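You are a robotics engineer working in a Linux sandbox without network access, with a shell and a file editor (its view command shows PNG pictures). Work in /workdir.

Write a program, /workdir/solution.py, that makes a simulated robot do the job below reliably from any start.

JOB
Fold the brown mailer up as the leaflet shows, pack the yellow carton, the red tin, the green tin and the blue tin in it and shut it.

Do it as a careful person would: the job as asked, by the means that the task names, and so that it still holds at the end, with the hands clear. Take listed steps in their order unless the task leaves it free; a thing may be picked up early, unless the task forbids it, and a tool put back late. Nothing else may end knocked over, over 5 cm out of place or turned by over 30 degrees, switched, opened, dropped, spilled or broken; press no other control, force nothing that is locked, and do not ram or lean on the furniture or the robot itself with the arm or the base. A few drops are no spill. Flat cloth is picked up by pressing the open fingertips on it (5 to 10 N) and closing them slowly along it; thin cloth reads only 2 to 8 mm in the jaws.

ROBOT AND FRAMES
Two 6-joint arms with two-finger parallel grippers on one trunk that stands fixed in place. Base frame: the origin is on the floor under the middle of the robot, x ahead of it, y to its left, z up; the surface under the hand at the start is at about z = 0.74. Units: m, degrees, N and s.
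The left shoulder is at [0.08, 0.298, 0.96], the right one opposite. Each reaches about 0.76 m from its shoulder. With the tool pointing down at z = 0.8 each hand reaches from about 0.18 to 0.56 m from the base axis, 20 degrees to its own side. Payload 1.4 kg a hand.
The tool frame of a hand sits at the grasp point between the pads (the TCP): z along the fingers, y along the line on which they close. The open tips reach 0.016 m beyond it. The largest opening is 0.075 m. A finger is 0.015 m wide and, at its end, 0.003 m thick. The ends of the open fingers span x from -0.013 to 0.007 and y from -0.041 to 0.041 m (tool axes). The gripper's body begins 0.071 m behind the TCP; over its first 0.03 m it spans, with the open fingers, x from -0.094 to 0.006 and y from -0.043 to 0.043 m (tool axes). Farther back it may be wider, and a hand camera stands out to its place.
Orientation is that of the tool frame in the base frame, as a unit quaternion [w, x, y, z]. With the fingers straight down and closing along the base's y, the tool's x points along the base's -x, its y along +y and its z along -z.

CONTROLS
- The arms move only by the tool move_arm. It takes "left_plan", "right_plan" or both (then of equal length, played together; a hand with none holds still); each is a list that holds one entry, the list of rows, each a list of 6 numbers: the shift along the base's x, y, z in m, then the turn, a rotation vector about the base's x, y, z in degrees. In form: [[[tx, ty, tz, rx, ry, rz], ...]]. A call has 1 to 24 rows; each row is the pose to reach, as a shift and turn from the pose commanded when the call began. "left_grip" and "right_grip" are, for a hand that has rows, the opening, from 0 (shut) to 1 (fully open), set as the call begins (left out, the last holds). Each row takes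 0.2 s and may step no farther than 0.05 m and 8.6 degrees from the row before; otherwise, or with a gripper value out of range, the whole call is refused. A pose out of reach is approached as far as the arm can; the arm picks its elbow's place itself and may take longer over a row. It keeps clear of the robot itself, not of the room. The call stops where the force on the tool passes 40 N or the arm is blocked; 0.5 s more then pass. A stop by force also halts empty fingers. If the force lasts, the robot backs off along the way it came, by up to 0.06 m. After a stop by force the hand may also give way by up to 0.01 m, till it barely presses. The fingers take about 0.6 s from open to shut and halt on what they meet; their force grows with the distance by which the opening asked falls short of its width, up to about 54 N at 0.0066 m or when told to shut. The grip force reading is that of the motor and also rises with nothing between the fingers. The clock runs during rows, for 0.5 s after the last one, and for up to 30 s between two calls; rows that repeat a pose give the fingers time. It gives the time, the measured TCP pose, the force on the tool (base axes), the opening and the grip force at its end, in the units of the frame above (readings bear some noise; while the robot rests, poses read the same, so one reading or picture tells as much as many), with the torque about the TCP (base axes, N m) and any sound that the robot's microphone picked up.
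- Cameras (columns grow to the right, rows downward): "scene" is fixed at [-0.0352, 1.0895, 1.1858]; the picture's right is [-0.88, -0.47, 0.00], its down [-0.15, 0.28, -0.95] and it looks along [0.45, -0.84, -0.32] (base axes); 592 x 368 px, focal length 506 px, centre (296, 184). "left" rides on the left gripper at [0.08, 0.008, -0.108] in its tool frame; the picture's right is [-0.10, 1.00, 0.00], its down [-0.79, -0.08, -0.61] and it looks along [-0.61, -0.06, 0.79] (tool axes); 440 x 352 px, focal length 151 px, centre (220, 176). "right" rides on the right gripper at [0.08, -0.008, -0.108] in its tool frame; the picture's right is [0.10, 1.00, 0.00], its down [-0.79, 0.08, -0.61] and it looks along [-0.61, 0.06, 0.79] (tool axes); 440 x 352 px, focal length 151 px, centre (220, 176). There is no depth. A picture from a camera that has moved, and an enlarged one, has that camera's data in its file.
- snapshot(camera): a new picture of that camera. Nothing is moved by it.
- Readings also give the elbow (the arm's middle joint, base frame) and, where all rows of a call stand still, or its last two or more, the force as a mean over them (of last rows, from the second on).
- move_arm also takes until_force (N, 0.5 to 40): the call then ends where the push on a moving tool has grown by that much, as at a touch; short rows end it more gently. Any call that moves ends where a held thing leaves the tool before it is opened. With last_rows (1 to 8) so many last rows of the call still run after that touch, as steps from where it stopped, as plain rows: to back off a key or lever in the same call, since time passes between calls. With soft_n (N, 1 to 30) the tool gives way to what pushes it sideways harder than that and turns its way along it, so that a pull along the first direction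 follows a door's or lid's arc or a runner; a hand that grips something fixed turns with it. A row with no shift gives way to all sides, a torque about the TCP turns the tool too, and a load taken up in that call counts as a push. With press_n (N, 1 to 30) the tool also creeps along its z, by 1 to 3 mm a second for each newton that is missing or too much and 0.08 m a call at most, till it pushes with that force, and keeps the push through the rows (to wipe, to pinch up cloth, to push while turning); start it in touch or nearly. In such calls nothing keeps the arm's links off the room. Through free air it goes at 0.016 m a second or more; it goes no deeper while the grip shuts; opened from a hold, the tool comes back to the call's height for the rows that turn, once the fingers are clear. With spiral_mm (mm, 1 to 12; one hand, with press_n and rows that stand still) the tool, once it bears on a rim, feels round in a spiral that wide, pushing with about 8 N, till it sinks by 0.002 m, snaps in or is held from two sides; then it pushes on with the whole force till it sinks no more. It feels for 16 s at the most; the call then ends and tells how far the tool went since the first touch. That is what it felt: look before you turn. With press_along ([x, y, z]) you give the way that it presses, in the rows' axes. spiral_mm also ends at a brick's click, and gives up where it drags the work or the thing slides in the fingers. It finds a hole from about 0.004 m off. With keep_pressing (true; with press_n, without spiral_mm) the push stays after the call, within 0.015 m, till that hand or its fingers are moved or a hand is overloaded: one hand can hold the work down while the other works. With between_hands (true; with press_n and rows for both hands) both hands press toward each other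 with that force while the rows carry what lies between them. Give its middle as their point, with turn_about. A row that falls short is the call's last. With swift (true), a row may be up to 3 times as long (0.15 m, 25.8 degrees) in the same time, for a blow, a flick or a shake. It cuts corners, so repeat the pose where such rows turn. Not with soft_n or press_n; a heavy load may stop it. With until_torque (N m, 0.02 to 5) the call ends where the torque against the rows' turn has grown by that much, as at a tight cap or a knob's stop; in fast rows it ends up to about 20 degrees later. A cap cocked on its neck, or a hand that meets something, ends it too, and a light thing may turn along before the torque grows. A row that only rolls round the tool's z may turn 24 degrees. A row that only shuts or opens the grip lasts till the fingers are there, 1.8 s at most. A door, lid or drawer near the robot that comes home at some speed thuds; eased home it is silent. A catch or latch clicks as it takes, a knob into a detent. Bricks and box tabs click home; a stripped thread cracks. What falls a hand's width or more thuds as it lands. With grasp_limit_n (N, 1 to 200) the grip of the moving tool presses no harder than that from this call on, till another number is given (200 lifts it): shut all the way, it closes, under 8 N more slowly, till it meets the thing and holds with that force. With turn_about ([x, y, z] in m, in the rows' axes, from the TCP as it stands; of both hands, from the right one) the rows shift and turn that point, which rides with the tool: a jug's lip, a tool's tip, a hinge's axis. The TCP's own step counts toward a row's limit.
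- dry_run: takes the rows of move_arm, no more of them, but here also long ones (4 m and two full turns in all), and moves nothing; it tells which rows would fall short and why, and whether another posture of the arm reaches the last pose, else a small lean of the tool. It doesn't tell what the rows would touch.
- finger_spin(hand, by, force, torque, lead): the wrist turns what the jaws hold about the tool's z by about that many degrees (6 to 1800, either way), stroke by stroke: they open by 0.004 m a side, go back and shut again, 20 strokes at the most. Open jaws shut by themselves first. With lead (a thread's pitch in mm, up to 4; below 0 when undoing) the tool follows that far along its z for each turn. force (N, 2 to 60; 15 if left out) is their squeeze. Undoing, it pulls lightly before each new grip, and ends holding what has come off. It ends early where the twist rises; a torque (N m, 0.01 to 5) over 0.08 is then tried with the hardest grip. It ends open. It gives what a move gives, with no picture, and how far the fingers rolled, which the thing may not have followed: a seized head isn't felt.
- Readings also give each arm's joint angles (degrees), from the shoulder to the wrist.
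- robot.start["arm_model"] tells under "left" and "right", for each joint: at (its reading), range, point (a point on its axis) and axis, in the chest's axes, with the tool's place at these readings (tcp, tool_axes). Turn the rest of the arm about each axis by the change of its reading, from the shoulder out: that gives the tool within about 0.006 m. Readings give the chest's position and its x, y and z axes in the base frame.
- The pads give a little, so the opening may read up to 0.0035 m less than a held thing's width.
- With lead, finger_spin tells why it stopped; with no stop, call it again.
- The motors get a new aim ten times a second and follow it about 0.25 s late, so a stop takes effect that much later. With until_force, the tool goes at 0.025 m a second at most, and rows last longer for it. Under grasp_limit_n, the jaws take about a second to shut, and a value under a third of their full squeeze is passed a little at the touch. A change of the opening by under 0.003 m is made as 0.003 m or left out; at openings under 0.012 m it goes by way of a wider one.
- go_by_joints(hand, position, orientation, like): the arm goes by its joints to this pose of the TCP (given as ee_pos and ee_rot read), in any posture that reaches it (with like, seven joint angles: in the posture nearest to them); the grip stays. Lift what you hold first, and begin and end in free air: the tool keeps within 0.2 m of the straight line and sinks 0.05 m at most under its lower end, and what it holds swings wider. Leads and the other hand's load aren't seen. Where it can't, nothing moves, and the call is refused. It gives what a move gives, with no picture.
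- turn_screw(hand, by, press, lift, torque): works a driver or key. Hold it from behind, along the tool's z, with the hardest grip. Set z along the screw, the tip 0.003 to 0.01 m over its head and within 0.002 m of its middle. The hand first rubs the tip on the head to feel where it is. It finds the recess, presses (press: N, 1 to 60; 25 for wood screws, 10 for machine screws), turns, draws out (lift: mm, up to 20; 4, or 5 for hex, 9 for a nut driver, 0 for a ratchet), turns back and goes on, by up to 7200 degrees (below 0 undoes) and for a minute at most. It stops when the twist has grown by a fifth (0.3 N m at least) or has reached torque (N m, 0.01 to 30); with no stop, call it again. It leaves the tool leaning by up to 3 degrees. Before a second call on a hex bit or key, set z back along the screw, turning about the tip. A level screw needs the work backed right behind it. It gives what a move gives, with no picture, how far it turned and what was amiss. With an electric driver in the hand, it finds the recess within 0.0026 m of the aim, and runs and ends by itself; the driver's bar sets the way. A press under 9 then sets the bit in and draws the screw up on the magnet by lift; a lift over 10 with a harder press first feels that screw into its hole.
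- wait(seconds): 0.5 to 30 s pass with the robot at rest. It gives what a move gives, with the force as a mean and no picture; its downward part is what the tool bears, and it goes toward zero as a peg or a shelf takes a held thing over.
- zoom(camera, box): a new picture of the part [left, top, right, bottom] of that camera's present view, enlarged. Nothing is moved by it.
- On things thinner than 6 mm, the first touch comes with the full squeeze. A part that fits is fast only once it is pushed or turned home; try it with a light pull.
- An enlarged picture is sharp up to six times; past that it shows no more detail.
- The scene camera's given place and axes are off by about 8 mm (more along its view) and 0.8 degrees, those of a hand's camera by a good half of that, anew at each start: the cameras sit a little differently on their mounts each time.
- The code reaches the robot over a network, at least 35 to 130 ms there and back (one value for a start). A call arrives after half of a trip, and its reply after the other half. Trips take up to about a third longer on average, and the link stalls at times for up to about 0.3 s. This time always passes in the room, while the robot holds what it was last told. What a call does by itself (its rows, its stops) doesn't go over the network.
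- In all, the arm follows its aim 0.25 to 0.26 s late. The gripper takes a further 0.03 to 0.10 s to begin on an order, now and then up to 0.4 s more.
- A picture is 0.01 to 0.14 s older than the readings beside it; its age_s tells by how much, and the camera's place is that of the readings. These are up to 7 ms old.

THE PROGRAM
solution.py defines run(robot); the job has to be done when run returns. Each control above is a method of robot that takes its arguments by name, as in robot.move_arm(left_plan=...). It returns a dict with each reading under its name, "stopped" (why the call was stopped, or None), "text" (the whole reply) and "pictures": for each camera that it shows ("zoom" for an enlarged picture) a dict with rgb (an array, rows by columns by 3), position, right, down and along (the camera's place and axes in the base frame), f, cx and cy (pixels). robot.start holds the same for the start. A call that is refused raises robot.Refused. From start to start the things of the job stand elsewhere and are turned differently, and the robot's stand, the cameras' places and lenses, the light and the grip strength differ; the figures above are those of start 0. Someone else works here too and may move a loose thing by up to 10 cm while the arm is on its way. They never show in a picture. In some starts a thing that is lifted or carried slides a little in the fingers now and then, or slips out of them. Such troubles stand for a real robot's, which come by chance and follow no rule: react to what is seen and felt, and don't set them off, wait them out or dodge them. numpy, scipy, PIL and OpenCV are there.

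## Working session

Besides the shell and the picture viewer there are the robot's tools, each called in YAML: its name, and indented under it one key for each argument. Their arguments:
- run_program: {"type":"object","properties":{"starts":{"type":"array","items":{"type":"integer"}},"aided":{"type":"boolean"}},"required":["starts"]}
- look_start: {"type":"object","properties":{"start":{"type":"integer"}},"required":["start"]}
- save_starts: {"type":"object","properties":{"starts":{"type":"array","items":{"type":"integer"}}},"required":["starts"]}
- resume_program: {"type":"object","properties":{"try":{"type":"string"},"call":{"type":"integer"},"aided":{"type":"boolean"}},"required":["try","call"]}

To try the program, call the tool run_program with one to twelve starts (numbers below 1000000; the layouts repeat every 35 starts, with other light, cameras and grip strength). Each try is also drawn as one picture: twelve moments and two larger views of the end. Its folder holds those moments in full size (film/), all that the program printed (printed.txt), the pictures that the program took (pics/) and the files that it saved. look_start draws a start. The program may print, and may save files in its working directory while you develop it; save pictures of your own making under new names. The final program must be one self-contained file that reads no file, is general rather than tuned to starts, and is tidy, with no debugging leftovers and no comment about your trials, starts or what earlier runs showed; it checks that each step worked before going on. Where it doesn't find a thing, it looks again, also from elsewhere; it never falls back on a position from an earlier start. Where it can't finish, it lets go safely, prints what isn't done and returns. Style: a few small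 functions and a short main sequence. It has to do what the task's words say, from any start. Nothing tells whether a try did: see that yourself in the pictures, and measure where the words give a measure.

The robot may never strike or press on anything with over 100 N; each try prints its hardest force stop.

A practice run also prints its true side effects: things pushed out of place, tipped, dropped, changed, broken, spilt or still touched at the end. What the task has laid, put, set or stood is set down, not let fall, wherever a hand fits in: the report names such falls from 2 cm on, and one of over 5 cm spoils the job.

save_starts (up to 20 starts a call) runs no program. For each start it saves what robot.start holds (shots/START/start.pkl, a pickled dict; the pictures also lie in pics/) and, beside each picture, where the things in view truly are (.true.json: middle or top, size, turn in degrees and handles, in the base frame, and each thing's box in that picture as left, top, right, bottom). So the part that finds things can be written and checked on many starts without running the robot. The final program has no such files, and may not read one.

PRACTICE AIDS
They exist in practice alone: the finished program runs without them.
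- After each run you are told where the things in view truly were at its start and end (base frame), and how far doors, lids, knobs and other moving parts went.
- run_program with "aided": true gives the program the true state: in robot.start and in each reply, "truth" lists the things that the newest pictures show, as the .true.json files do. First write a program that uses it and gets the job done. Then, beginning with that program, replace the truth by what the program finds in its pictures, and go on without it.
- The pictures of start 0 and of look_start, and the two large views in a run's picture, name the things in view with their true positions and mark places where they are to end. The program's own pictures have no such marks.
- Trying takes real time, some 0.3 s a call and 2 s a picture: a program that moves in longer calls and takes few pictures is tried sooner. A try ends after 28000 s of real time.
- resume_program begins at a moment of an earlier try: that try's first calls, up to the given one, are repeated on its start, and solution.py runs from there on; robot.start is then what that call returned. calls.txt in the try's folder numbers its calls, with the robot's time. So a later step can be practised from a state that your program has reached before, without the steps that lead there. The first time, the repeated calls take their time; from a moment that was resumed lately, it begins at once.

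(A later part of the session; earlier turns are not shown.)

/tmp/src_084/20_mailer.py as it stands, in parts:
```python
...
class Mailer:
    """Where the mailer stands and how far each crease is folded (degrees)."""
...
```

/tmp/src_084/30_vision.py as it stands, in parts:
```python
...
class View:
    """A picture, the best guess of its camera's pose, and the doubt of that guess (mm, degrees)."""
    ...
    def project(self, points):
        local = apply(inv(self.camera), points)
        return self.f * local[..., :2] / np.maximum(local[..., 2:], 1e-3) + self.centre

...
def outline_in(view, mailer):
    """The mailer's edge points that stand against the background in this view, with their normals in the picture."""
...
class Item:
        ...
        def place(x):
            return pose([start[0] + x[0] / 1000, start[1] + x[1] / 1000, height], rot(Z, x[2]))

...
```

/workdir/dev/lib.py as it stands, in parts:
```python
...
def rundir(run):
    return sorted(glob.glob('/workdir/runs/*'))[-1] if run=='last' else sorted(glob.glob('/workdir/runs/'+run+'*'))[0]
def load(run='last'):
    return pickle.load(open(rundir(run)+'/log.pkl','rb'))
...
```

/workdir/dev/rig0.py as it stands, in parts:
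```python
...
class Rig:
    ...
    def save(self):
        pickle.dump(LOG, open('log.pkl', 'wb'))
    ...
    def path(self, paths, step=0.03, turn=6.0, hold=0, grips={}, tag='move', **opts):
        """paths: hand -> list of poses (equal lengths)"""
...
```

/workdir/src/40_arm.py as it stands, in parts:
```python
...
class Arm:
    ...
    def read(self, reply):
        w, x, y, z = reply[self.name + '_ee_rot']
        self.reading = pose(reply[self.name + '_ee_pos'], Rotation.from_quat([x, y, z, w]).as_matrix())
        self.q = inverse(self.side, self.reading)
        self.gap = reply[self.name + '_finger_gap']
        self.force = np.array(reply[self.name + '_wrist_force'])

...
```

resume_program:
  try: "085_start16"
  call: 1095
  aided: true

```text
start 16: the program ran to its end; ended at 2313 s after 236 calls; force stops 1, the hardest at 40 N; side effects: none; picture: runs/090_start16/film.png
truly, at the start (base frame, m): brown mailer middle [0.273, 0.024, 0.741], turned -109.0 degrees; yellow carton middle [0.391, -0.291, 0.751], turned 123.0 degrees; brown mailer inside top [0.277, 0.023, 0.743], turned -109.0 degrees; red tin middle [0.209, 0.271, 0.75], turned -143.0 degrees; green tin middle [0.327, 0.313, 0.75], turned -129.0 degrees; blue tin middle [0.492, -0.257, 0.75], turned 37.0 degrees; brown mailer left wall top middle [0.33, 0.186, 0.741], turned to 0.0 degrees (shut 90.0, open 0.0); brown mailer left inner wall middle [0.342, 0.22, 0.741], turned to 0.0 degrees (shut 90.0, open 0.0); brown mailer left outer wall middle [0.318, 0.152, 0.741], turned to 0.0 degrees (shut 90.0, open 0.0); brown mailer left back ear middle [0.406, 0.114, 0.741], turned to 0.0 degrees (shut 90.0, open 0.0); brown mailer right back ear middle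 [0.321, -0.129, 0.741], turned to 0.0 degrees (shut 90.0, open 0.0); brown mailer left front ear middle [0.226, 0.177, 0.741], turned to -0.0 degrees (shut 90.0, open 0.0); brown mailer right outer wall middle [0.228, -0.104, 0.741], turned to 0.0 degrees (shut 90.0, open 0.0); brown mailer right lid wing middle [0.417, -0.149, 0.741], turned to 0.0 degrees (shut 90.0, open 0.0); brown mailer back wall middle [0.365, -0.008, 0.741], turned to -0.0 degrees (shut 90.0, open 0.0); brown mailer right wall top middle [0.216, -0.138, 0.741], turned to 0.0 degrees (shut 90.0, open 0.0)
truly, at the end (base frame, m): brown mailer middle [0.369, -0.018, 0.741], turned -128.0 degrees; brown mailer right wall top middle [0.307, -0.097, 0.807], turned to 89.9 degrees (shut 90.0, open 0.0); brown mailer left wall top middle [0.431, 0.061, 0.806], turned to 91.4 degrees (shut 90.0, open 0.0); brown mailer right lid wing middle [0.313, -0.09, 0.78], turned to 91.3 degrees (shut 90.0, open 0.0); brown mailer left front ear middle [0.403, 0.083, 0.773], turned to 89.6 degrees (shut 90.0, open 0.0); brown mailer right outer wall middle [0.305, -0.099, 0.774], turned to 89.6 degrees (shut 90.0, open 0.0); brown mailer right inner wall middle [0.31, -0.094, 0.775], turned to 89.5 degrees (shut 90.0, open 0.0); brown mailer left lid wing middle [0.425, 0.054, 0.78], turned to 93.5 degrees (shut 90.0, open 0.0); brown mailer left outer wall middle [0.433, 0.064, 0.774], turned to 89.6 degrees (shut 90.0, open 0.0); brown mailer left inner wall middle [0.428, 0.058, 0.774], turned to 87.9 degrees (shut 90.0, open 0.0); brown mailer lid middle [0.369, -0.018, 0.804], turned to 90.9 degrees (shut 90.0, open 0.0); brown mailer back wall middle [0.419, -0.057, 0.774], turned to 91.2 degrees (shut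 90.0, open 0.0); brown mailer front wall middle [0.318, 0.022, 0.774], turned to 89.2 degrees (shut 90.0, open 0.0); brown mailer tuck flap middle [0.321, 0.02, 0.773], turned to 88.8 degrees (shut 90.0, open 0.0); leaflet middle [0.572, 0.411, 0.873], turned -80.0 degrees
truly, parts that move: brown mailer left wall top turns from 90 (shut) to 0 (open) degrees: 0 at the start, -0.4 to 94.6 on the way, 91.4 at the end; brown mailer left inner wall turns from 90 (shut) to 0 (open) degrees: 0 at the start, 0 to 107.3 on the way, 87.9 at the end; brown mailer left outer wall turns from 90 (shut) to 0 (open) degrees: 0 at the start, -0.2 to 91 on the way, 89.6 at the end; brown mailer left back ear turns from 90 (shut) to 0 (open) degrees: 0 at the start, -29.2 to 154 on the way, 89.6 at the end; brown mailer right back ear turns from 90 (shut) to 0 (open) degrees: 0 at the start, -29.2 to 155.8 on the way, 89.6 at the end; brown mailer left front ear turns from 90 (shut) to 0 (open) degrees: -0 at the start, -52.8 to 150.1 on the way, 89.6 at the end; brown mailer right outer wall turns from 90 (shut) to 0 (open) degrees: 0 at the start, -0.3 to 90.4 on the way, 89.6 at the end; brown mailer right lid wing turns from 90 (shut) to 0 (open) degrees: 0 at the start, -23.9 to 154.7 on the way, 91.3 at the end
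STOP 1153 stopped in row 2 (left hand): the held thing left the tool; the commanded pose i
end 1331 real 1059 cpu 15
```

```bash
cd /workdir; cat runs/089_start14/notes.txt | cut -c1-150; cat runs/090_start16/notes.txt | cut -c1-125
```

```text
== resumed /workdir/runs/085_start14/state_751.pkl
== 751 raise the left side left 5/2  (real 6, waited 0)
   [757] approach<take [391.6 -66.7  -0.3] err [-4.4 -1.7 -0.3] n393 s0.003 RFE=96(81)
   [769] peek raise_side: [396. -65.   0. 741.   0.] LI=37 LT=4 RFE=81 front=91 RBE=86 back=84 LO=4 LFE=90 LBE=87
   [771] peek raise_side: [396. -65.   0. 741.   0.] LI=41 LT=6 RFE=81 front=91 RBE=86 back=84 LO=14 LFE=90 LBE=87
   [773] peek raise_side: [396. -65.   0. 741.   0.] LI=46 LT=8 RFE=81 front=91 RBE=86 back=84 LO=27 LFE=90 LBE=87
   [775] peek raise_side: [396. -65.   0. 741.   0.] LI=48 LT=8 RFE=81 front=91 RBE=86 back=84 LO=44 LFE=90 LBE=87
   [777] peek raise_side: [396. -65.   0. 741.   0.] LI=48 LT=8 RFE=81 front=91 RBE=86 back=84 LFE=90 LO=63
   [779] peek raise_side: [396. -65.   0. 741.   0.] LI=30 LO=29 RFE=81 front=91 RBE=86 back=84 LFE=90 LBE=87
   [781] peek raise_side: [396. -65.   0. 741.   0.] LI=30 LO=57 RFE=81 front=91 LFE=90 RBE=86 back=84 LBE=87
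   [783] peek raise_side: [396. -65.   0. 741.   0.] LI=30 LT=2 LO=78 LFE=90 RFE=81 front=91 RBE=86 back=84 LBE=88
   [785] peek raise_side: [396. -65.   0. 741.   0.] LI=33 LT=4 LFE=90 LO=90 RFE=81 front=91 RBE=86 back=84 LBE=90
   [787] peek raise_side: [396. -65.   0. 741.   0.] LT=11 LI=49 LFE=90 LO=90 RFE=81 front=91 RBE=86 back=84 LBE=90
   [789] peek raise_side: [396. -65.   0. 741.   0.] LT=20 LI=60 LFE=90 LO=90 RFE=81 front=91 RBE=86 back=84 LBE=90
   [791] peek raise_side: [396. -65.   0. 741.   0.] LT=59 LI=66 LFE=90 LO=84 RFE=81 front=91 RBE=86 back=84 LBE=88
   [793] peek raise_side: [396. -65.   0. 741.   0.] LT=65 LI=64 LFE=90 LO=85 RFE=81 front=91 RBE=86 LBE=89 back=84
   [801] inspect<do [391.6 -67.8  -0.4] err [-4.4 -2.8 -0.4] n773 s0.004 LW=-1(0) LO=48(48) LT=40(36) LI=28(34) RW=-2(-2)
== end 801 real 48 waited 41 cpu 7
== resumed /workdir/runs/085_start16/state_1095.pkl
== 1095 bring [ 397.3 -101.5    0.4]  (real 816, waited 0)
== 1095 fold the tuck left 12/3  (real 817, waited 0)
   [1100] approach<take [ 397.1 -101.5    0.4] err [ -9.9 -10.5  -0.6] n544 s0.004 
   [1108] take<do [ 398.3 -102.1    0.5] err [ -8.7 -11.1  -0.5] n432 s0.001 
   [1131] inspect<do [ 399.1 -102.5    0.3] err [ -8.9 -10.5  -0.7] n998 s0.003 lid=-3(-5) tuck=63(61) LW=-0(0) RW=-2(-2)
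== 1131 crimp the tuck left 6  (real 869, waited 50)
   [1136] approach<squeeze_flap [ 397.6 -102.1   -1. ] err [-10.4 -10.1  -2. ] n285 s0.011 lid=-0(-5) LW=-4(0)
   [1142] peek squeeze_flap: [408. -92.   1. 741.   0.] tuck=61 LT=93 LBE=90 back=91 LI=87 LO=90 LFE=90 RW=-2
   [1144] peek squeeze_flap: [408. -92.   1. 741.   0.] tuck=68 lid=20 LT=93 LI=87 LO=90 LBE=90 LFE=90 back=91 front=90
   [1146] peek squeeze_flap: [408. -92.   1. 741.   0.] tuck=82 lid=23 LT=93 LI=87 LO=90 LBE=90 LFE=90 back=91 front=90
   [1148] peek squeeze_flap: [407. -93.   2. 741.   0.] tuck=101 lid=23 LT=93 LI=87 LO=90 LBE=90 LFE=90 back=91 front=90
   [1150] peek squeeze_flap: [420. -96.  -3. 741.   0.] tuck=109 lid=25 LT=93 LI=87 LO=90 LBE=90 LFE=90 back=91 front=90
   [1152] peek squeeze_flap: [419. -96.  -3. 741.   0.] tuck=128 lid=21 LT=93 LI=87 LO=90 LBE=90 LFE=90 back=91 front=90
   STOP 1153 stopped in row 2 (left hand): the held thing left the tool; the commanded pose is now the measured one shove<squ
   [1155] peek squeeze_flap: [417. -96.  -2. 741.   0.] tuck=146 lid=15 LT=92 LBE=90 LI=87 LO=90 LFE=90 back=91 front=90
   [1157] peek squeeze_flap: [417. -96.  -2. 741.   0.] tuck=147 lid=15 LT=92 LBE=90 LI=87 LO=90 LFE=90 back=91 front=90
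   [1168] inspect<do [396.1 -77.7   1.8] err [ -8.9 -10.7  -1.2] n924 s0.005 lid=7(6) tuck=90(89) LW=-2(0) RW=-2(-2)
== 1168 fold the left wing left 6/3  (real 899, waited 79)
   [1173] approach<take [396.4 -77.7   1.8] err [ -8.6 -10.7  -1.2] n621 s0.003 
   [1183] take<do [396.  -77.3   1.8] err [-10.  -10.3  -1.2] n450 s0.013 
   [1189] peek squeeze_flap: [406. -67.   3. 741.   0.] front=90 RFE=90 LBE=90 RI=89 LT=92 RT=90 RO=90 LFE=90 LO=90
   [1191] peek squeeze_flap: [406. -67.   3. 742.   0.] front=90 LW=10 RFE=90 LBE=90 LT=92 RI=89 RT=90 RO=90 LO=90 LFE=90
   [1193] peek squeeze_flap: [406. -67.   3. 742.   1.] front=91 LW=47 LT=92 LBE=90 RFE=90 LO=90 LI=87 RI=89 RT=90 RO=90
   [1195] peek squeeze_flap: [406. -67.   3. 743.   1.] front=91 LW=94 LT=92 LBE=90 LO=90 LI=87 RFE=90 RI=89 RT=90 lid=10
   [1197] peek squeeze_flap: [406. -68.   3. 742.   0.] front=90 LW=117 LT=92 LBE=90 LI=87 LO=90 RFE=90 lid=7 RI=89 LFE=90
   [1199] peek squeeze_flap: [406. -68.   3. 741.   0.] front=90 LW=133 LT=92 LBE=90 LI=87 lid=5 LO=90 RFE=90 RI=89 RT=90
   [1201] peek squeeze_flap: [405. -68.   3. 742.   0.] front=90 LW=151 LT=92 lid=4 LBE=90 LI=87 LO=90 RFE=90 back=91 RI=89
   [1203] peek squeeze_flap: [405. -68.   3. 741.   0.] front=90 LW=158 LT=92 lid=3 LBE=90 LI=87 RFE=90 LO=90 back=90 RI=89
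   [1205] peek squeeze_flap: [405. -68.   3. 741.   0.] front=90 LW=158 LT=92 lid=3 LBE=90 LI=87 RFE=90 LO=90 back=90 RI=89
   [1218] inspect<do [396.1 -79.1   1.8] err [ -8.9 -11.1  -1.2] n1037 s0.004 LW=90(94) RW=-2(-2)
== 1218 fold the right wing right 12/5  (real 947, waited 125)
   [1223] approach<take [395.9 -78.1   1.9] err [ -9.1 -10.1  -1.1] n604 s0.003 LW=90(94)
   [1236] take<do [395.2 -77.6   1.9] err [-9.8 -9.6 -1.1] n492 s0.004 LW=90(94)
   [1242] peek squeeze_flap: [405. -68.   3. 742.   0.] front=90 LFE=90 LI=88 LT=92 LO=90 RBE=90 RT=90 LBE=90 RO=90
   [1244] peek squeeze_flap: [405. -68.   3. 742.   0.] front=90 RW=18 LFE=90 LI=88 LT=92 LO=90 RT=90 RBE=90 RO=90 RI=89
   [1246] peek squeeze_flap: [405. -68.   3. 743.   1.] RW=43 front=91 LFE=90 RT=90 LI=88 RBE=90 LT=92 LO=90 RO=90 RI=89
   [1248] peek squeeze_flap: [405. -68.   3. 742.   0.] RW=93 front=90 RT=90 LFE=90 RBE=90 LI=88 LT=92 LO=90 RO=90 RI=89
   [1250] peek squeeze_flap: [405. -68.   3. 741.   0.] RW=111 front=90 RT=90 LFE=90 RBE=90 LI=88 RI=89 RO=90 LT=92 LO=90
   [1252] peek squeeze_flap: [405. -68.   3. 742.   0.] RW=127 front=90 RT=90 LFE=90 RBE=90 LI=88 LT=92 LO=90 RI=89
   [1254] peek squeeze_flap: [406. -66.   4. 741.   0.] RW=146 front=90 LFE=90 RT=90 RBE=90 lid=3 LI=88 LT=92 LO=90 RI=89
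   [1256] peek squeeze_flap: [406. -66.   4. 741.   0.] RW=154 front=90 LFE=90 RT=90 lid=3 RBE=90 LI=88 LT=92 LO=90 RI=89
   [1258] peek squeeze_flap: [406. -66.   4. 741.   0.] RW=155 front=90 LFE=90 RT=90 lid=3 RBE=90 LI=88 LT=92 LO=90 RI=89
   [1271] inspect<do [396.4 -76.3   2.8] err [ -9.6 -10.3  -1.2] n1018 s0.003 LW=77(94) RW=90(92)
== 1271 bring [360. -30. -40.]  (real 1001, waited 176)
   [1276] approach<take [396.3 -76.3   2.7] err [ -9.7 -10.3  -1.3] n585 s0.002 LW=74(94)
   [1285] take<pull [396.1 -75.9   2.7] err [-9.9 -9.9 -1.3] n397 s0.009 
   [1293] inspect<bring [364.7 -31.  -38.7] err [ -9.3 -10.   -0.7] n1017 s0.005 LW=77(94) RW=88(91)
== 1293 shut the lid right 10  (real 1020, waited 193)
   [1298] approach<shut_lid [364.5 -29.2 -38.6] err [-9.5 -8.2 -0.6] n719 s0.004 LW=77(94)
   [1303] peek shut_lid: [374. -21. -38. 741.   0.] tuck=94 lid=5 RW=91 LW=94 back=90 RT=90 LT=92 RBE=90 RI=90 RO=90
   [1305] peek shut_lid: [372. -20. -38. 741.   0.] tuck=102 lid=14 RW=91 LW=94 RT=90 back=91 LT=92 front=90 RI=90 RBE=90
   [1307] peek shut_lid: [369. -18. -38. 741.   0.] tuck=113 lid=17 RW=91 LW=94 RT=90 back=91 LT=92 front=90 RI=90 RBE=90
   [1309] peek shut_lid: [369. -18. -38. 741.   0.] tuck=123 lid=32 RW=91 LW=94 RT=90 front=90 back=91 LT=92 RI=90 RO=90
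   [1311] peek shut_lid: [369. -18. -38. 741.   0.] tuck=122 lid=55 front=90 RW=91 LW=94 RT=90 LT=92 back=91 RI=90 RO=90
   [1313] peek shut_lid: [369. -18. -38. 741.   0.] tuck=119 lid=70 front=90 RW=91 RT=90 LW=94 RI=90 LT=92 back=91 RO=90
   [1315] peek shut_lid: [369. -18. -38. 741.   0.] tuck=110 lid=73 front=90 RW=91 RT=90 LW=94 RI=90 LT=92 back=91 RO=90
   [1317] peek shut_lid: [369. -18. -38. 741.   0.] tuck=101 lid=76 front=90 RW=91 RT=90 LW=94 LT=92 RI=90 back=91 RO=90
   [1319] peek shut_lid: [369. -18. -38. 741.   0.] lid=82 tuck=96 front=90 RW=91 RT=90 LW=94 RI=90 LT=92 back=91 RO=90
   [1321] peek shut_lid: [369. -18. -38. 741.   0.] lid=89 tuck=90 front=89 RT=90 RW=91 RI=90 LW=94 back=91 LT=92 RO=90
   [1329] inspect<do [360.7 -27.2 -39.1] err [-8.3 -9.2 -1.1] n982 s0.003 lid=92 tuck=85 LW=74(94) RW=88(91)
   [1331] later: [369. -18. -38. 741.   0.] RT=90 LT=91 RBE=90 RW=91 LFE=90 RO=90 RI=90 LW=94 LO=90 LI=88
== end 1331 real 1059 waited 231 cpu 15
```

```bash
cd /workdir; for d in runs/085*; do echo -n "$d: "; grep -A4 "== .* raise the" $d/notes.txt | grep "inspect<do" | grep -o "[LR][TI]=[-0-9()]*" | tr '\n' ' '; grep -c "NOT DONE roll" $d/notes.txt; done; cat src/30_vision.py | sed -n 95,269p
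```

```text
runs/085_start0: LT=35(44) LI=31(21) LI=90(86) RT=43(48) RI=26(21) 0
runs/085_start1: LT=36(44) LI=29(21) RT=39(50) RI=30(18) 0
runs/085_start10: LT=34(45) LI=30(20) RT=38(48) RI=30(20) 0
runs/085_start11: LT=36(44) LI=29(21) RT=42(49) RI=28(22) 0
runs/085_start13: 0
runs/085_start14: LT=14(-1) LI=15(28) LT=18(-1) LI=15(27) LT=39(2) LI=30(68) 8
runs/085_start15: LT=36(45) LI=28(18) RT=49(54) RI=24(19) 0
runs/085_start16: LT=33(42) LI=29(19) RT=38(51) RI=31(19) 0
runs/085_start17: LT=36(46) LI=28(19) LI=90(86) RT=51(56) RI=25(21) 0
runs/085_start4: LT=24(43) LI=39(21) LI=90(86) RT=34(48) RI=35(21) 0
runs/085_start6: LT=48(50) LI=22(22) RT=46(49) RI=23(20) 0
runs/085_start9: LT=41(44) LI=24(21) RT=47(55) RI=23(18) 0


def fit_mailer(views, guess, loose=None, slide=(5, 2), reaches=(16, 16, 10, 10, 6, 4, 3, 3)):
    """Fit the mailer and the cameras to the edges in the views.

    loose gives the doubt of crease angles (degrees), slide that of the place (mm, degrees).
    Returns the mailer, with the doubt that is left and the number of edge points that agree.
    """
    doubt = np.r_[slide[0], slide[0], slide[1], [(loose or {}).get(name, 0.01) for name in HINGES],
                  np.ravel([view.doubt for view in views])]
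    own, x, mailer = 3 + len(HINGES), np.zeros(len(doubt)), guess
    for reach in reaches:
        firmness, push, agree = np.diag(doubt ** -2.0), -x / doubt ** 2, 0
        for i, view in enumerate(views):
            misses, shape, camera = edge_rows(view, mailer, reach)
            rows = np.zeros((len(misses), len(x)))
            rows[:, :own], rows[:, own + 6 * i:own + 6 * i + 6] = shape, camera
            scatter, step = max(reach / 4, 0.6), np.zeros(len(x))
            for _ in range(4):
                weights = 0.3 / (scatter ** 2 + (misses - rows @ step) ** 2)
                step = np.linalg.solve(np.diag(doubt ** -2.0) + rows.T * weights @ rows, rows.T @ (weights * misses))
            firmness, push = firmness + rows.T * weights @ rows, push + rows.T @ (weights * misses)
            agree += (np.abs(misses) < 1).sum()
        x += np.linalg.solve(firmness, push)
        mailer = Mailer(shifted(guess.place, np.r_[x[:2] / 1000, 0, 0, 0, x[2]]),
                        {name: guess.angles[name] + change for name, change in zip(HINGES, x[3:])})
        for view, change in zip(views, x[own:].reshape(-1, 6)):
            view.camera = shifted(view.guess, np.r_[change[:3] / 1000, change[3:]])
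    left = np.sqrt(np.diag(np.linalg.inv(firmness)))
    mailer.doubt, mailer.agree = dict(zip(['x', 'y', 'yaw'] + HINGES, left)), agree
    return mailer


def silhouette(view, mailer):
    mask, back = np.zeros(view.card.shape, np.uint8), inv(view.camera)
    for name, panel in PANELS.items():
        corners = apply(back @ mailer.frames[name], panel.outline)
        if corners[:, 2].min() < 0.02:
            corners = [p for a, b in zip(corners, np.roll(corners, -1, 0))
                       for p in [a] * int(a[2] > 0.02) + [a + (b - a) * (0.02 - a[2]) / (b[2] - a[2] + 1e-12)] * int((a[2] > 0.02) != (b[2] > 0.02))]
        if len(corners):
            corners = np.array(corners)
            cv2.fillConvexPoly(mask, np.int32(16 * (view.f * corners[:, :2] / corners[:, 2:] + view.centre)), 1, shift=4)
    return mask


def table_share(views, mailer):
    """How much of what the mailer should hide is seen to be table."""
    seen = np.concatenate([view.card[silhouette(view, mailer) > 0] for view in views])
    return ((seen < 0).sum() + 100) / (np.count_nonzero(seen) + 100)


def match_silhouette(views, guess, spans):
    """Slide the mailer, and turn some creases within their spans, till its silhouettes best cover the card."""
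    pixel_areas = [(1000 * np.linalg.norm(view.camera[:3, 3] - guess.place[:3, 3]) / view.f) ** 2 for view in views]

    def score(shape):
        masks = [silhouette(view, shape) for view in views]
        covered = [cv2.mean(view.card, mask)[0] * cv2.countNonZero(mask) for view, mask in zip(views, masks)]
        return np.dot(covered, pixel_areas) - 3 * sum(abs(shape.angles[name] - guess.angles[name]) for name in spans)

    mailer, ways = guess, np.array([sign * np.eye(6)[i] * size for i, size in ((0, 1), (1, 1), (5, 300)) for sign in (1, -1)])
    for steps in ((0.032, 0.016, 0.008, 0.004), (0.008, 0.004)):
        for step in steps:
            last = None
            while mailer is not last:
                last, mailer = mailer, max([mailer] + [mailer.at(shifted(mailer.place, way * step)) for way in ways], key=score)
        for name, (low, high) in spans.items():
            mailer = max([mailer] + [mailer.folded({name: a}) for a in np.arange(low, high, 4)], key=score)
    return mailer


CELL = 0.005
GRID = np.stack(np.meshgrid(np.arange(-0.3, 1.3, CELL), np.arange(-0.9, 1.0, CELL), TABLE, indexing='ij'), -1)[:, :, 0]


def around(reach):
    span = np.arange(-reach, reach + 1) * CELL
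    return np.stack(np.meshgrid(span, span, 0, indexing='ij'), -1)[:, :, 0]


def match_shape(evidence, shape, yaws):
    """The place on the table at which a shape best matches a map of it, and the share that matches."""
    half, found = len(shape) // 2, (-np.inf,)
    for yaw in yaws:
        turned = cv2.warpAffine(shape.astype(np.float32), cv2.getRotationMatrix2D((half, half), float(yaw), 1), shape.shape)
        _, score, _, (j, i) = cv2.minMaxLoc(cv2.matchTemplate(evidence.astype(np.float32), turned, cv2.TM_CCORR))
        found = max(found, (score, *GRID[i + half, j + half, :2], yaw))
    return on_table(*found[1:]), found[0] / np.abs(shape).sum()


def find_blank(views, yaws=np.arange(-180, 180, 4)):
    """Rough place of the flat blank: the best match of its shape with brown on blue in the views."""
    warmths = [view.sample(view.warmth, view.project(GRID), 0) for view in views]
    beyond = np.min([panel.beyond(around(68)) for panel in PANELS.values()], 0)
    place, share = match_shape(sum((warmth > 0.14) * 1.0 - (warmth < -0.1) for warmth in warmths),
                               np.where(beyond < 0.001, 1, np.where(beyond < 0.04, -1, 0)), yaws)
    return Mailer(place), share


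# ---------------------------------------------------------------- seeing the leaflet and the goods

LEAFLET_WIDTH, LEAFLET_HEIGHT, LEAFLET_LEAN = 0.425, 0.27, 0.13
GOODS = {'yellow carton': (0.075, 0.04, 0.022), 'red tin': (0.048, 0.048, 0.02),
         'green tin': (0.048, 0.048, 0.02), 'blue tin': (0.048, 0.048, 0.02)}
COMPASS = np.array([(cosd(a), sind(a)) for a in range(0, 360, 15)])


def find_table(view, inside):
    """How near to the robot and how far from it the blue table is seen to reach."""
    blue = (view.sample(view.warmth, view.project(GRID), 0) < -0.06).sum(1) > 12
    ends = GRID[~blue, 0, 0]
    return ends[ends < inside].max(initial=0), ends[ends > inside].min(initial=1)


def find_leaflet(view):
    """The pose of the leaflet's lower right corner, from where its white foot meets the blue table."""
    pixels = view.project(GRID)
    warmth, light = view.sample(view.warmth, pixels, np.nan), view.sample(view.rgb[..., 0], pixels, 0)
    table = (warmth < -0.07) & (light > 20)
    paper = (np.abs(warmth - 0.03) < 0.1) & (light > 1.5 * np.median(light[table]))
    x, y, _ = np.moveaxis(around(60), -1, 0)
    strip = (np.abs(x) < 0.018) & (np.abs(y) < LEAFLET_WIDTH / 2 + 0.05)
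    shape = strip * np.where((x > 0) & (np.abs(y) < LEAFLET_WIDTH / 2), 1.0, -1.0) * np.where(y < -0.16, 3, 1)
    place, _ = match_shape((paper * 1.0 - table) * (GRID[..., 0] < 0.8) * (GRID[..., 1] > 0), shape, np.arange(-50, 51, 2))
    return place @ pose(-LEAFLET_WIDTH / 2 * Y)


class Item:
    """One of the goods, with the pose of the middle of its foot."""

    def __init__(self, name, place):
        self.name, self.place, self.size, self.round = name, place, np.array(GOODS[name]), 'tin' in name

    def coloured(self):
        """Corners of the coloured part: all of the carton, or the lid of a tin."""
        rim = COMPASS if self.round else [(1, 1), (1, -1), (-1, -1), (-1, 1)]
        return np.array([(x / 2, y / 2, z) for x, y in rim for z in (0.6 * self.round, 0.97)]) * self.size

    def distance(self, points):
        local = apply(inv(self.place), points)
        beyond = np.abs(local - self.size * Z / 2) - self.size / 2
        if self.round:
            beyond[..., 0] = beyond[..., 1] = (np.hypot(local[..., 0], local[..., 1]) - self.size[0] / 2) / 2 ** 0.5
        return np.linalg.norm(np.maximum(beyond, 0), axis=-1)


def colour_mask(view, name):
    red, green, blue = np.moveaxis(np.log(view.rgb + 8), -1, 0)
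    red, blue = red - green, blue - green
    return {'yellow': (blue < -0.62) & (red < 0.35), 'red': (red > 0.48) & (blue > -0.35),
            'green': (red < -0.33) & (blue < -0.05), 'blue': (blue > 0.35) & (red < -0.1)}[name.split()[0]]


def find_item(view, name, height=TABLE):
    """The item that best fits a patch of its colour in the view, and how well (m); None where there is no such patch."""
    mask = colour_mask(view, name)
    count, labels = cv2.connectedComponents(cv2.dilate(mask.astype(np.uint8), np.ones((9, 9))))
    sizes = np.bincount(labels[mask], minlength=count)
    corners, fits = Item(name, np.eye(4)).coloured(), []
    for label in [label for label in np.argsort(-sizes)[:2] if sizes[label] >= 12]:
        pixels = np.argwhere(mask & (labels == label))[:, ::-1]
        extent, start = (pixels @ COMPASS.T).max(0) + 0.4, view.on_level(pixels.mean(0), height + 0.015)
        scale, ray = apply(inv(view.camera), start)[2] / view.f, view.camera[:3, 3] - start

        def place(x):
            return pose([start[0] + x[0] / 1000, start[1] + x[1] / 1000, height], rot(Z, x[2]))

        def misses(x):
            return np.r_[((view.project(apply(place(x), corners)) @ COMPASS.T).max(0) - extent) * scale * 1000, x[2] * 1e-4]

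        for yaw in (0,) if 'tin' in name else (0, 45, 90, 135):
            fit = least_squares(misses, [0, 0, yaw], loss='soft_l1', f_scale=1.5, max_nfev=20)
            fits.append((np.abs(fit.fun).mean() / 1000 + 0.003 * ray @ ray / ray[2], Item(name, place(fit.x))))
    return min(fits, key=lambda fit: fit[0])[::-1] if fits else (None, np.inf)
```

```bash
cd /workdir; cat dev/show.py; sed -n 1,94p src/30_vision.py; for d in runs/08[45]*; do echo -n "$(basename $d): "; grep -A4 "== .* pry up the .* inner" $d/notes.txt | grep "inspect<do" | grep -o " [LR]I=[-0-9()]*" | tr '\n' ' '; echo; done
```

```text
exec(open('/workdir/dev/t9.py').read().split("if __name__")[0])
sys.path.insert(0,'/workdir/dev')
from sheet import sheet
L,fs=pics_of(sys.argv[1]); a,b=map(int,sys.argv[2:4]); cams=sys.argv[4].split(',') if len(sys.argv)>4 and sys.argv[4]!='all' else None
sel=[(e,f) for e,f in zip(L,fs) if a<=e['n']<=b and (cams is None or e['kw']['camera'] in cams)]
print([(e['n'],os.path.basename(f)) for e,f in sel])
sheet([f for e,f in sel],int(sys.argv[5]) if len(sys.argv)>5 else 3,int(sys.argv[6]) if len(sys.argv)>6 else 520)


# ---------------------------------------------------------------- seeing the mailer

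def stated_pose(picture):
    R = Rotation.from_matrix(np.array([picture['right'], picture['down'], picture['along']]).T).as_matrix()
    return pose(picture['position'], R)


class View:
    """A picture, the best guess of its camera's pose, and the doubt of that guess (mm, degrees)."""

    def __init__(self, picture, camera=None, doubt=(15, 4)):
        self.guess = self.camera = stated_pose(picture) if camera is None else camera
        self.doubt = np.repeat(doubt, 3)
        self.f, self.centre = picture['f'], np.array([picture['cx'], picture['cy']]) - 0.5
        self.rgb = cv2.GaussianBlur(picture['rgb'].astype(np.float32), (0, 0), 0.7)
        red, _, blue = np.moveaxis(self.rgb, -1, 0)
        self.warmth = (red - blue) / (red + blue + 10)
        self.tone = red - 0.5 * blue
        tins = cv2.dilate((colour_mask(self, 'blue') | colour_mask(self, 'green')).astype(np.uint8), np.ones((5, 5)))
        self.card = (self.warmth > 0.14).astype(np.float32) - ((self.warmth < -0.06) & (tins == 0))

    def project(self, points):
        local = apply(inv(self.camera), points)
        return self.f * local[..., :2] / np.maximum(local[..., 2:], 1e-3) + self.centre

    def rays(self, pixels):
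        flat = (np.asarray(pixels, float) - self.centre) / self.f
        return np.concatenate([flat, np.ones_like(flat[..., :1])], -1) @ self.camera[:3, :3].T

    def on_level(self, pixels, height):
        rays = self.rays(pixels)
        return self.camera[:3, 3] + rays * (height - self.camera[2, 3]) / np.minimum(rays[..., 2:], -1e-3)

    def box_round(self, point, width):
        """The part of the picture that shows this width (m) round a point."""
        size = np.array(self.card.shape[::-1])
        half = size / 2 * np.clip(self.f * width / max(apply(inv(self.camera), point)[2], 0.01) / size[0], 0.12, 1)
        centre = np.clip(self.project(point), half, size - half)
        return [int(edge) for edge in (*centre - half, *centre + half)]

    @staticmethod
    def sample(image, pixels, outside=np.nan):
        return map_coordinates(image, [pixels[..., 1], pixels[..., 0]], order=1, cval=outside)


def outline_in(view, mailer):
    """The mailer's edge points that stand against the background in this view, with their normals in the picture."""
    frames, eye, points = np.array(list(mailer.frames.values()))[EDGE_PANEL], view.camera[:3, 3], mailer.rim()
    out, face = (frames[:, :3, :3] @ EDGE_NORMAL[..., None])[..., 0], frames[:, :3, 2]
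    across = unit(np.cross(np.cross(out, face), points - eye))
    across *= np.sign(dot(across, out))[:, None]
    points = points + CARD / 2 * np.where(EDGE_CREASE[:, None], across, face * np.sign(dot(face, eye - points))[:, None])
    pixels = view.project(points)
    good = (apply(inv(view.camera), points)[:, 2] > 0.03) & np.isfinite(view.sample(view.tone, pixels))
    good[good] = np.isinf(mailer.hits(eye, (points + 0.002 * across)[good]).min(1))
    good[good] = np.isfinite(mailer.hits(eye, (points - 0.004 * across)[good]).min(1))
    along = unit(view.project(points + 0.001 * np.cross(out, face)) - pixels)
    normals = along[:, ::-1] * [1, -1]
    normals *= np.sign(dot(normals, view.project(points + 0.001 * across) - pixels))[:, None]
    return points[good], normals[good], EDGE_PANEL[good]


def edge_misses(view, points, normals, reach):
    """How far along its normal the edge of the card lies from each point (pixels; not a number where none shows)."""
    steps = np.linspace(-reach, reach, 61)
    line = view.project(points)[:, None] + steps[:, None] * normals[:, None]

    def read(image, shift):
        return view.sample(image, line + shift * normals[:, None])

    card_ends = (read(view.warmth, -3) > 0.1) & (read(view.warmth, 4) < -0.06)
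    drop = np.nan_to_num(np.where(card_ends, read(view.tone, -1) - read(view.tone, 1), 0))
    best = (drop * (1 - 0.3 * (steps / reach) ** 2)).argmax(1)
    return np.where((drop.max(1) > 10) & (best > 0) & (best < 60), steps[best], np.nan)


def edge_rows(view, mailer, reach):
    """Misses of the outline, and how they change with the mailer's place, its creases and the camera's pose."""
    points, normals, panels = outline_in(view, mailer)
    misses = edge_misses(view, points, normals, reach)
    points, normals, panels, misses = (a[np.isfinite(misses)] for a in (points, normals, panels, misses))
    local = apply(inv(view.camera), points)
    pull = np.c_[normals, -dot(normals, local[:, :2]) / local[:, 2]] * view.f / local[:, 2:] @ view.camera[:3, :3].T

    def turning(centre, axis):
        return np.radians(dot(pull, np.cross(axis, points - centre)))

    columns = [pull[:, 0] / 1000, pull[:, 1] / 1000, turning(mailer.place[:3, 3], Z)]
    columns += [turning(mailer.point(name, 0, 0), mailer.way(name, PANELS[name].axis)) * CARRIES[panels, i]
                for i, name in enumerate(HINGES)]
    camera = np.c_[-pull / 1000, np.array([-turning(view.camera[:3, 3], axis) for axis in (X, Y, Z)]).T]
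    return misses, np.array(columns).T, camera
084_start12:  LI=16(18)  RI=20(20) 
084_start2:  LI=11(15)  LI=11(15)  RI=13(14) 
084_start3:  LI=15(20)  RI=20(20) 
084_start5:  LI=11(15)  RI=12(13) 
084_start7:  LI=12  RI=1  LI=10(15)  RI=12(13) 
084_start8:  LI=17(19)  RI=17(17) 
085_start0:  LI=10(15)  LI=11(15)  RI=13(15) 
085_start1:  LI=18(20)  RI=19(18) 
085_start10:  LI=16(18)  RI=12(14) 
085_start11:  LI=10(14)  RI=14(15) 
085_start13:  LI=9(14)  LI=22(24)  RI=2(1)  RI=13(14) 
085_start14:  LI=10  LI=20(25)  LI=21(25)  RI=12(14) 
085_start15:  LI=15(17)  RI=18(18) 
085_start16:  LI=15(18)  RI=11(13) 
085_start17:  LI=16(18)  RI=20(20) 
085_start4:  LI=17(19)  RI=13(15) 
085_start6:  LI=19(21)  RI=20(20) 
085_start9:  LI=10(14)  LI=10(14)  RI=18(17) 
```

```bash
cd /workdir; for d in runs/08[45]*; do echo -n "$(basename $d): "; grep -A4 "== .* pry up the \(front\|right wing\)" $d/notes.txt | grep "inspect<do" | grep -o " \(front\|RW\)=[-0-9()]*" | tr '\n' ' '; echo -n "  || "; grep -A6 "== .* fold up the front" $d/notes.txt | grep "inspect<do" | grep -o " front=[-0-9()]*" | tr '\n' ' ';  grep -A6 "== .* fold up the back" $d/notes.txt | grep "inspect<do" | grep -o " back=[-0-9()]*" | tr '\n' ' '; echo; done
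cat > dev/over.py <<'E'
"""over.py run n [cols w]: the three views of the look that ended at call n, with the model's edges (from the next logged state)."""
exec(open('/workdir/dev/lib.py').read())
run=sys.argv[1]; ns=[int(a) for a in sys.argv[2].split(',')]
L=[e for e in load(run) if e['r'].get('truth') is not None or 'pic' in e]; L=[e for e in load(run) if e['name'] in('zoom','snapshot')]
fs=sorted([f for f in glob.glob(rundir(run)+'/pics/*.png') if not os.path.basename(f).startswith('000_')],key=lambda f:int(os.path.basename(f).split('_')[0]))[-len(L):]
rows=[]
for n in ns:
    row=[]
    nxt=[e for e in L if e['n']>n and 'mailer' in e]
    for e,f in zip(L,fs):
        if n-3<e['n']<=n:
            M=Mailer(*(nxt[0] if nxt else e)['mailer']); rgb=np.array(Image.open(f).convert('RGB')); k=2 if rgb.shape[1]<500 else 1.5
            v=View(e['pic']|{'rgb':rgb},e['cams'][e['kw']['camera']]); im=cv2.resize(rgb,None,fx=k,fy=k,interpolation=cv2.INTER_CUBIC)
            pts,nor,pan=outline_in(v,M)
            for p in (v.project(pts)+0.5)*k: cv2.circle(im,(int(p[0]),int(p[1])),1,(255,0,0),-1)
            c=((v.project(M.place[:3,3]+0.08*Z)+0.5)*k).astype(int); x0=np.clip(c[0]-260,0,im.shape[1]-520); y0=np.clip(c[1]-230,0,im.shape[0]-460)
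            row.append(im[y0:y0+460,x0:x0+520])
    rows.append(np.hstack(row))
Image.fromarray(np.vstack(rows)).save('/tmp/a.png')
E
python3 dev/over.py 090_start16 1218,1271
```

```text
084_start12:  RW=13(14)  front=4  RW=13(14)  front=17  RW=12(14)   ||  front=90(92)  back=88(88) 
084_start2:  RW=13(14)  front=5  RW=13(14)  front=17(20)  RW=13(14)   ||  front=87(90)  back=89(89) 
084_start3:  RW=13(14)  front=5  RW=13(14)  front=20(22)  RW=13(14)   ||  front=88(89)  back=88(89) 
084_start5:  RW=0(0)  RW=13(14)  front=16  RW=13(14)   ||  front=88(89)  back=88(89) 
084_start7:  RW=-0(0)  RW=14(15)  front=13(17)  RW=14(15)   ||  front=88(90)  back=90(89) 
084_start8:  RW=12(14)  front=16(18)  RW=12(14)   ||  front=90(92)  back=88(89) 
085_start0:  RW=0(0)  RW=13(14)  front=17  RW=13(14)   ||  front=87(89)  back=88 
085_start1:  RW=13(14)  front=5  RW=13(14)  front=6(6)  RW=13(14)  front=6(7)  RW=13(14)  front=20(23)  RW=13(14)   ||  front=90(92)  back=89 
085_start10:  RW=13(14)  front=17(20)  RW=13(14)   ||  front=89  back=89(89) 
085_start11:  RW=13(14)  front=18  RW=13(14)   ||  front=89(91)  back=91 
085_start13:  RW=13(14)  front=5  RW=13(14)  front=19(22)  RW=13(14)   ||  front=78(78)  back=88(89) 
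085_start14:  RW=-0(0)  RW=13(14)  front=6  RW=13(14)  front=19(22)  RW=13(14)   ||  front=89(91)  back=88(89) 
085_start15:  RW=12(14)  front=16  RW=12(14)   ||  front=88(91)  back=90 
085_start16:  RW=-0(1)  RW=13(14)  front=19  RW=12(14)   ||  front=89(92)  back=86 
085_start17:  RW=13(14)  front=16  RW=13(14)   ||  front=87(90)  back=92(92) 
085_start4:  RW=13(14)  front=17(19)  RW=12(14)   ||  front=90(90)  back=88 
085_start6:  RW=-1(0)  RW=-1(0)  RW=-1(0)  RW=13(14)  front=17(19)  RW=13(14)   ||  front=74(78)  front=90(92)  back=90 
085_start9:  RW=13(15)  front=16(18)  RW=13(15)   ||  front=84(88)  back=89(90) 
```

View /tmp/a.png

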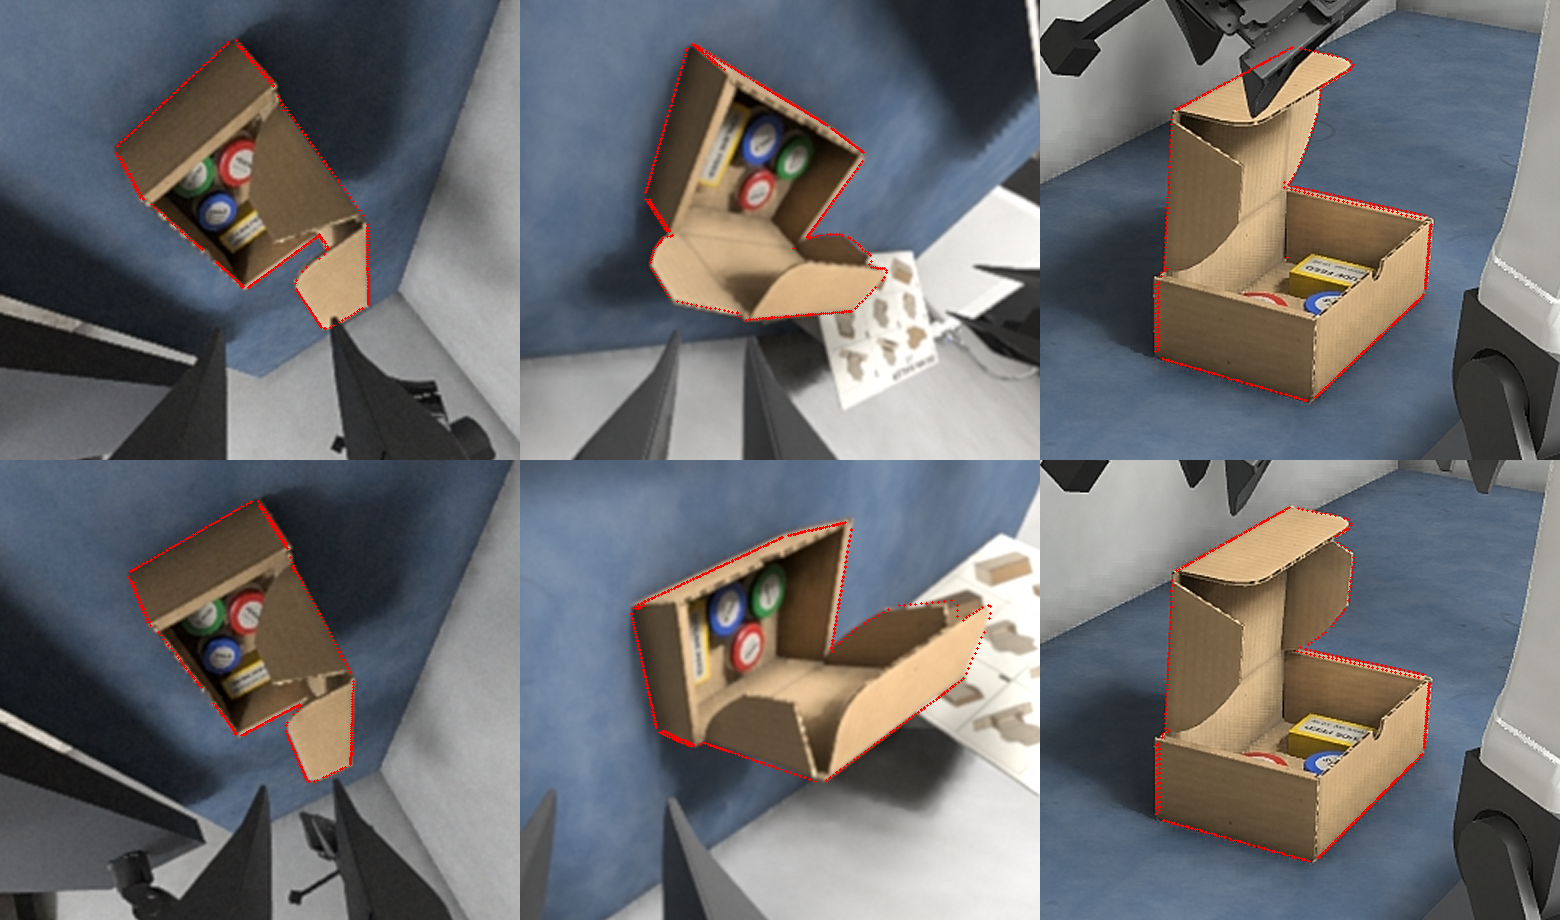

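```bash
cd /workdir; for s in 6 1; do grep -v "rehearsal\|located\|plan " runs/085_start$s/notes.txt | grep -A22 -m1 "pry up the right wing" | cut -c1-150; done; grep -h STOP runs/08[45]*/notes.txt | sed 's/STOP [0-9]* stopped in row [0-9]*//' | cut -c1-60,120-200 | sort | uniq -c | sort -rn | head -20
```

```text
== 212 pry up the right wing right 4  (real 259, waited 190)
   [218] approach<pry_up [ 392.  -100.7  -41.8] err [-3.  -0.7 -0.8] n422 s0.002 
   STOP 225 stopped in row 1 (right hand): the force on the tool passed its limit at 40 N (the readings are from after the stop); the commande pry_up<
   !!! withdraw right Failed('a hand bumped into something')
   [233] inspect<do [ 392.6 -101.7  -41.8] err [-2.4 -1.7 -0.8] n775 s0.002 RW=-1(0)
   !!! NOT DONE pry up the right wing 233
== 233 pry up the right wing right 4  (real 277, waited 207)
   [239] approach<pry_up [ 392.1 -101.2  -41.8] err [-2.9 -1.2 -0.8] n418 s0.002 
   STOP 249 stopped in row 1 (right hand): the force on the tool passed its limit at 40 N (the readings are from after the stop); the commande pry_up<
   !!! withdraw right Failed('a hand bumped into something')
   [256] inspect<do [ 393.7 -101.8  -41.5] err [-2.3 -0.8 -0.5] n809 s0.002 RW=-1(0)
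   !!! NOT DONE pry up the right wing 256
== 256 pry up the right wing right 1  (real 294, waited 223)
   [261] approach<pry_up [ 393.3 -101.6  -41.6] err [-2.7 -0.6 -0.6] n413 s0.002 
   STOP 271 stopped in row 1 (right hand): the force on the tool passed its limit at 40 N (the readings are from after the stop); the commande pry_up<
   !!! withdraw right Failed('a hand bumped into something')
   [280] inspect<do [ 393.3 -101.5  -41.4] err [-2.7 -0.5 -0.4] n762 s0.002 RW=-1(0)
   !!! NOT DONE pry up the right wing 280
== 280 pry up the right wing right 2  (real 312, waited 239)
   [286] approach<pry_up [ 393.  -100.9  -41.5] err [-3.   0.1 -0.5] n427 s0.002 
   [306] inspect<do [ 391.9 -102.5  -41.8] err [-2.1 -0.5 -0.8] n790 s0.003 RW=13(14)
== 306 pry up the front right 9  (real 337, waited 263)
   [311] approach<pry_up [ 391.7 -102.2  -41.8] err [-2.3 -0.2 -0.8] n386 s0.004 
== 238 pry up the right wing right 4  (real 278, waited 217)
   [243] approach<pry_up [391.6 -93.3 -41.5] err [-3.4  1.7  0.5] n491 s0.002 
   [263] inspect<do [391.1 -94.8 -41.8] err [-2.9  1.2  0.2] n863 s0.003 RW=13(14)
== 263 pry up the front right 11  (real 304, waited 241)
   [268] approach<pry_up [391.  -94.  -41.8] err [-3.   2.   0.2] n419 s0.004 
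   [288] inspect<do [391.2 -95.6 -41.9] err [-2.8  0.4  0.1] n834 s0.002 front=5 RW=13(14)
   !!! NOT DONE pry up the front 288
== 288 pry up the front right 10  (real 328, waited 264)
   [293] approach<pry_up [391.1 -95.1 -41.9] err [-2.9  0.9  0.1] n410 s0.004 
   STOP 301 stopped in row 1 (right hand): the force on the tool passed its limit at 40 N (the readings are from after the stop); the commande pry_up<
   !!! withdraw right Failed('a hand bumped into something')
   [308] inspect<do [391.3 -95.7 -41.9] err [-2.7  1.3  0.1] n880 s0.003 front=6(6) RW=13(14)
   !!! NOT DONE pry up the front 308
== 308 pry up the front right 10  (real 344, waited 278)
   [313] approach<pry_up [391.  -95.3 -41.9] err [-3.   1.7  0.1] n406 s0.004 
   STOP 322 stopped in row 1 (right hand): the force on the tool passed its limit at 40 N (the readings are from after the stop); the commande pry_up<
   !!! withdraw right Failed('a hand bumped into something')
   [329] inspect<do [391.1 -96.7 -41.9] err [-2.9  1.3  0.1] n815 s0.002 front=6(7) RW=13(14)
   !!! NOT DONE pry up the front 329
== 329 pry up the front right 6  (real 359, waited 292)
   [334] approach<pry_up [390.8 -96.  -41.9] err [-3.2  2.   0.1] n446 s0.004 
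   [354] inspect<do [390.4 -96.4 -42.1] err [-2.6  0.6  0.9] n784 s0.003 front=20(23) RW=13(14)
== 354 fold up the front wall left 6/9  (real 382, waited 313)
     12     (right hand): the force on the tool passed its limit at ry_up<do<attempt
      3     (left hand): the held thing left the tool; the commanded
      2     (right hand): the force on the tool passed its limit at hove<sweep<do
      1     (right hand): the held thing left the tool; the commande
      1     (right hand): the force on the tool passed its limit at rag<bring<attempt
      1     (right hand): the force on the tool passed its limit at avel<drag<bring
      1     (left hand): the force on the tool passed its limit at 4rag<bring<attempt
```

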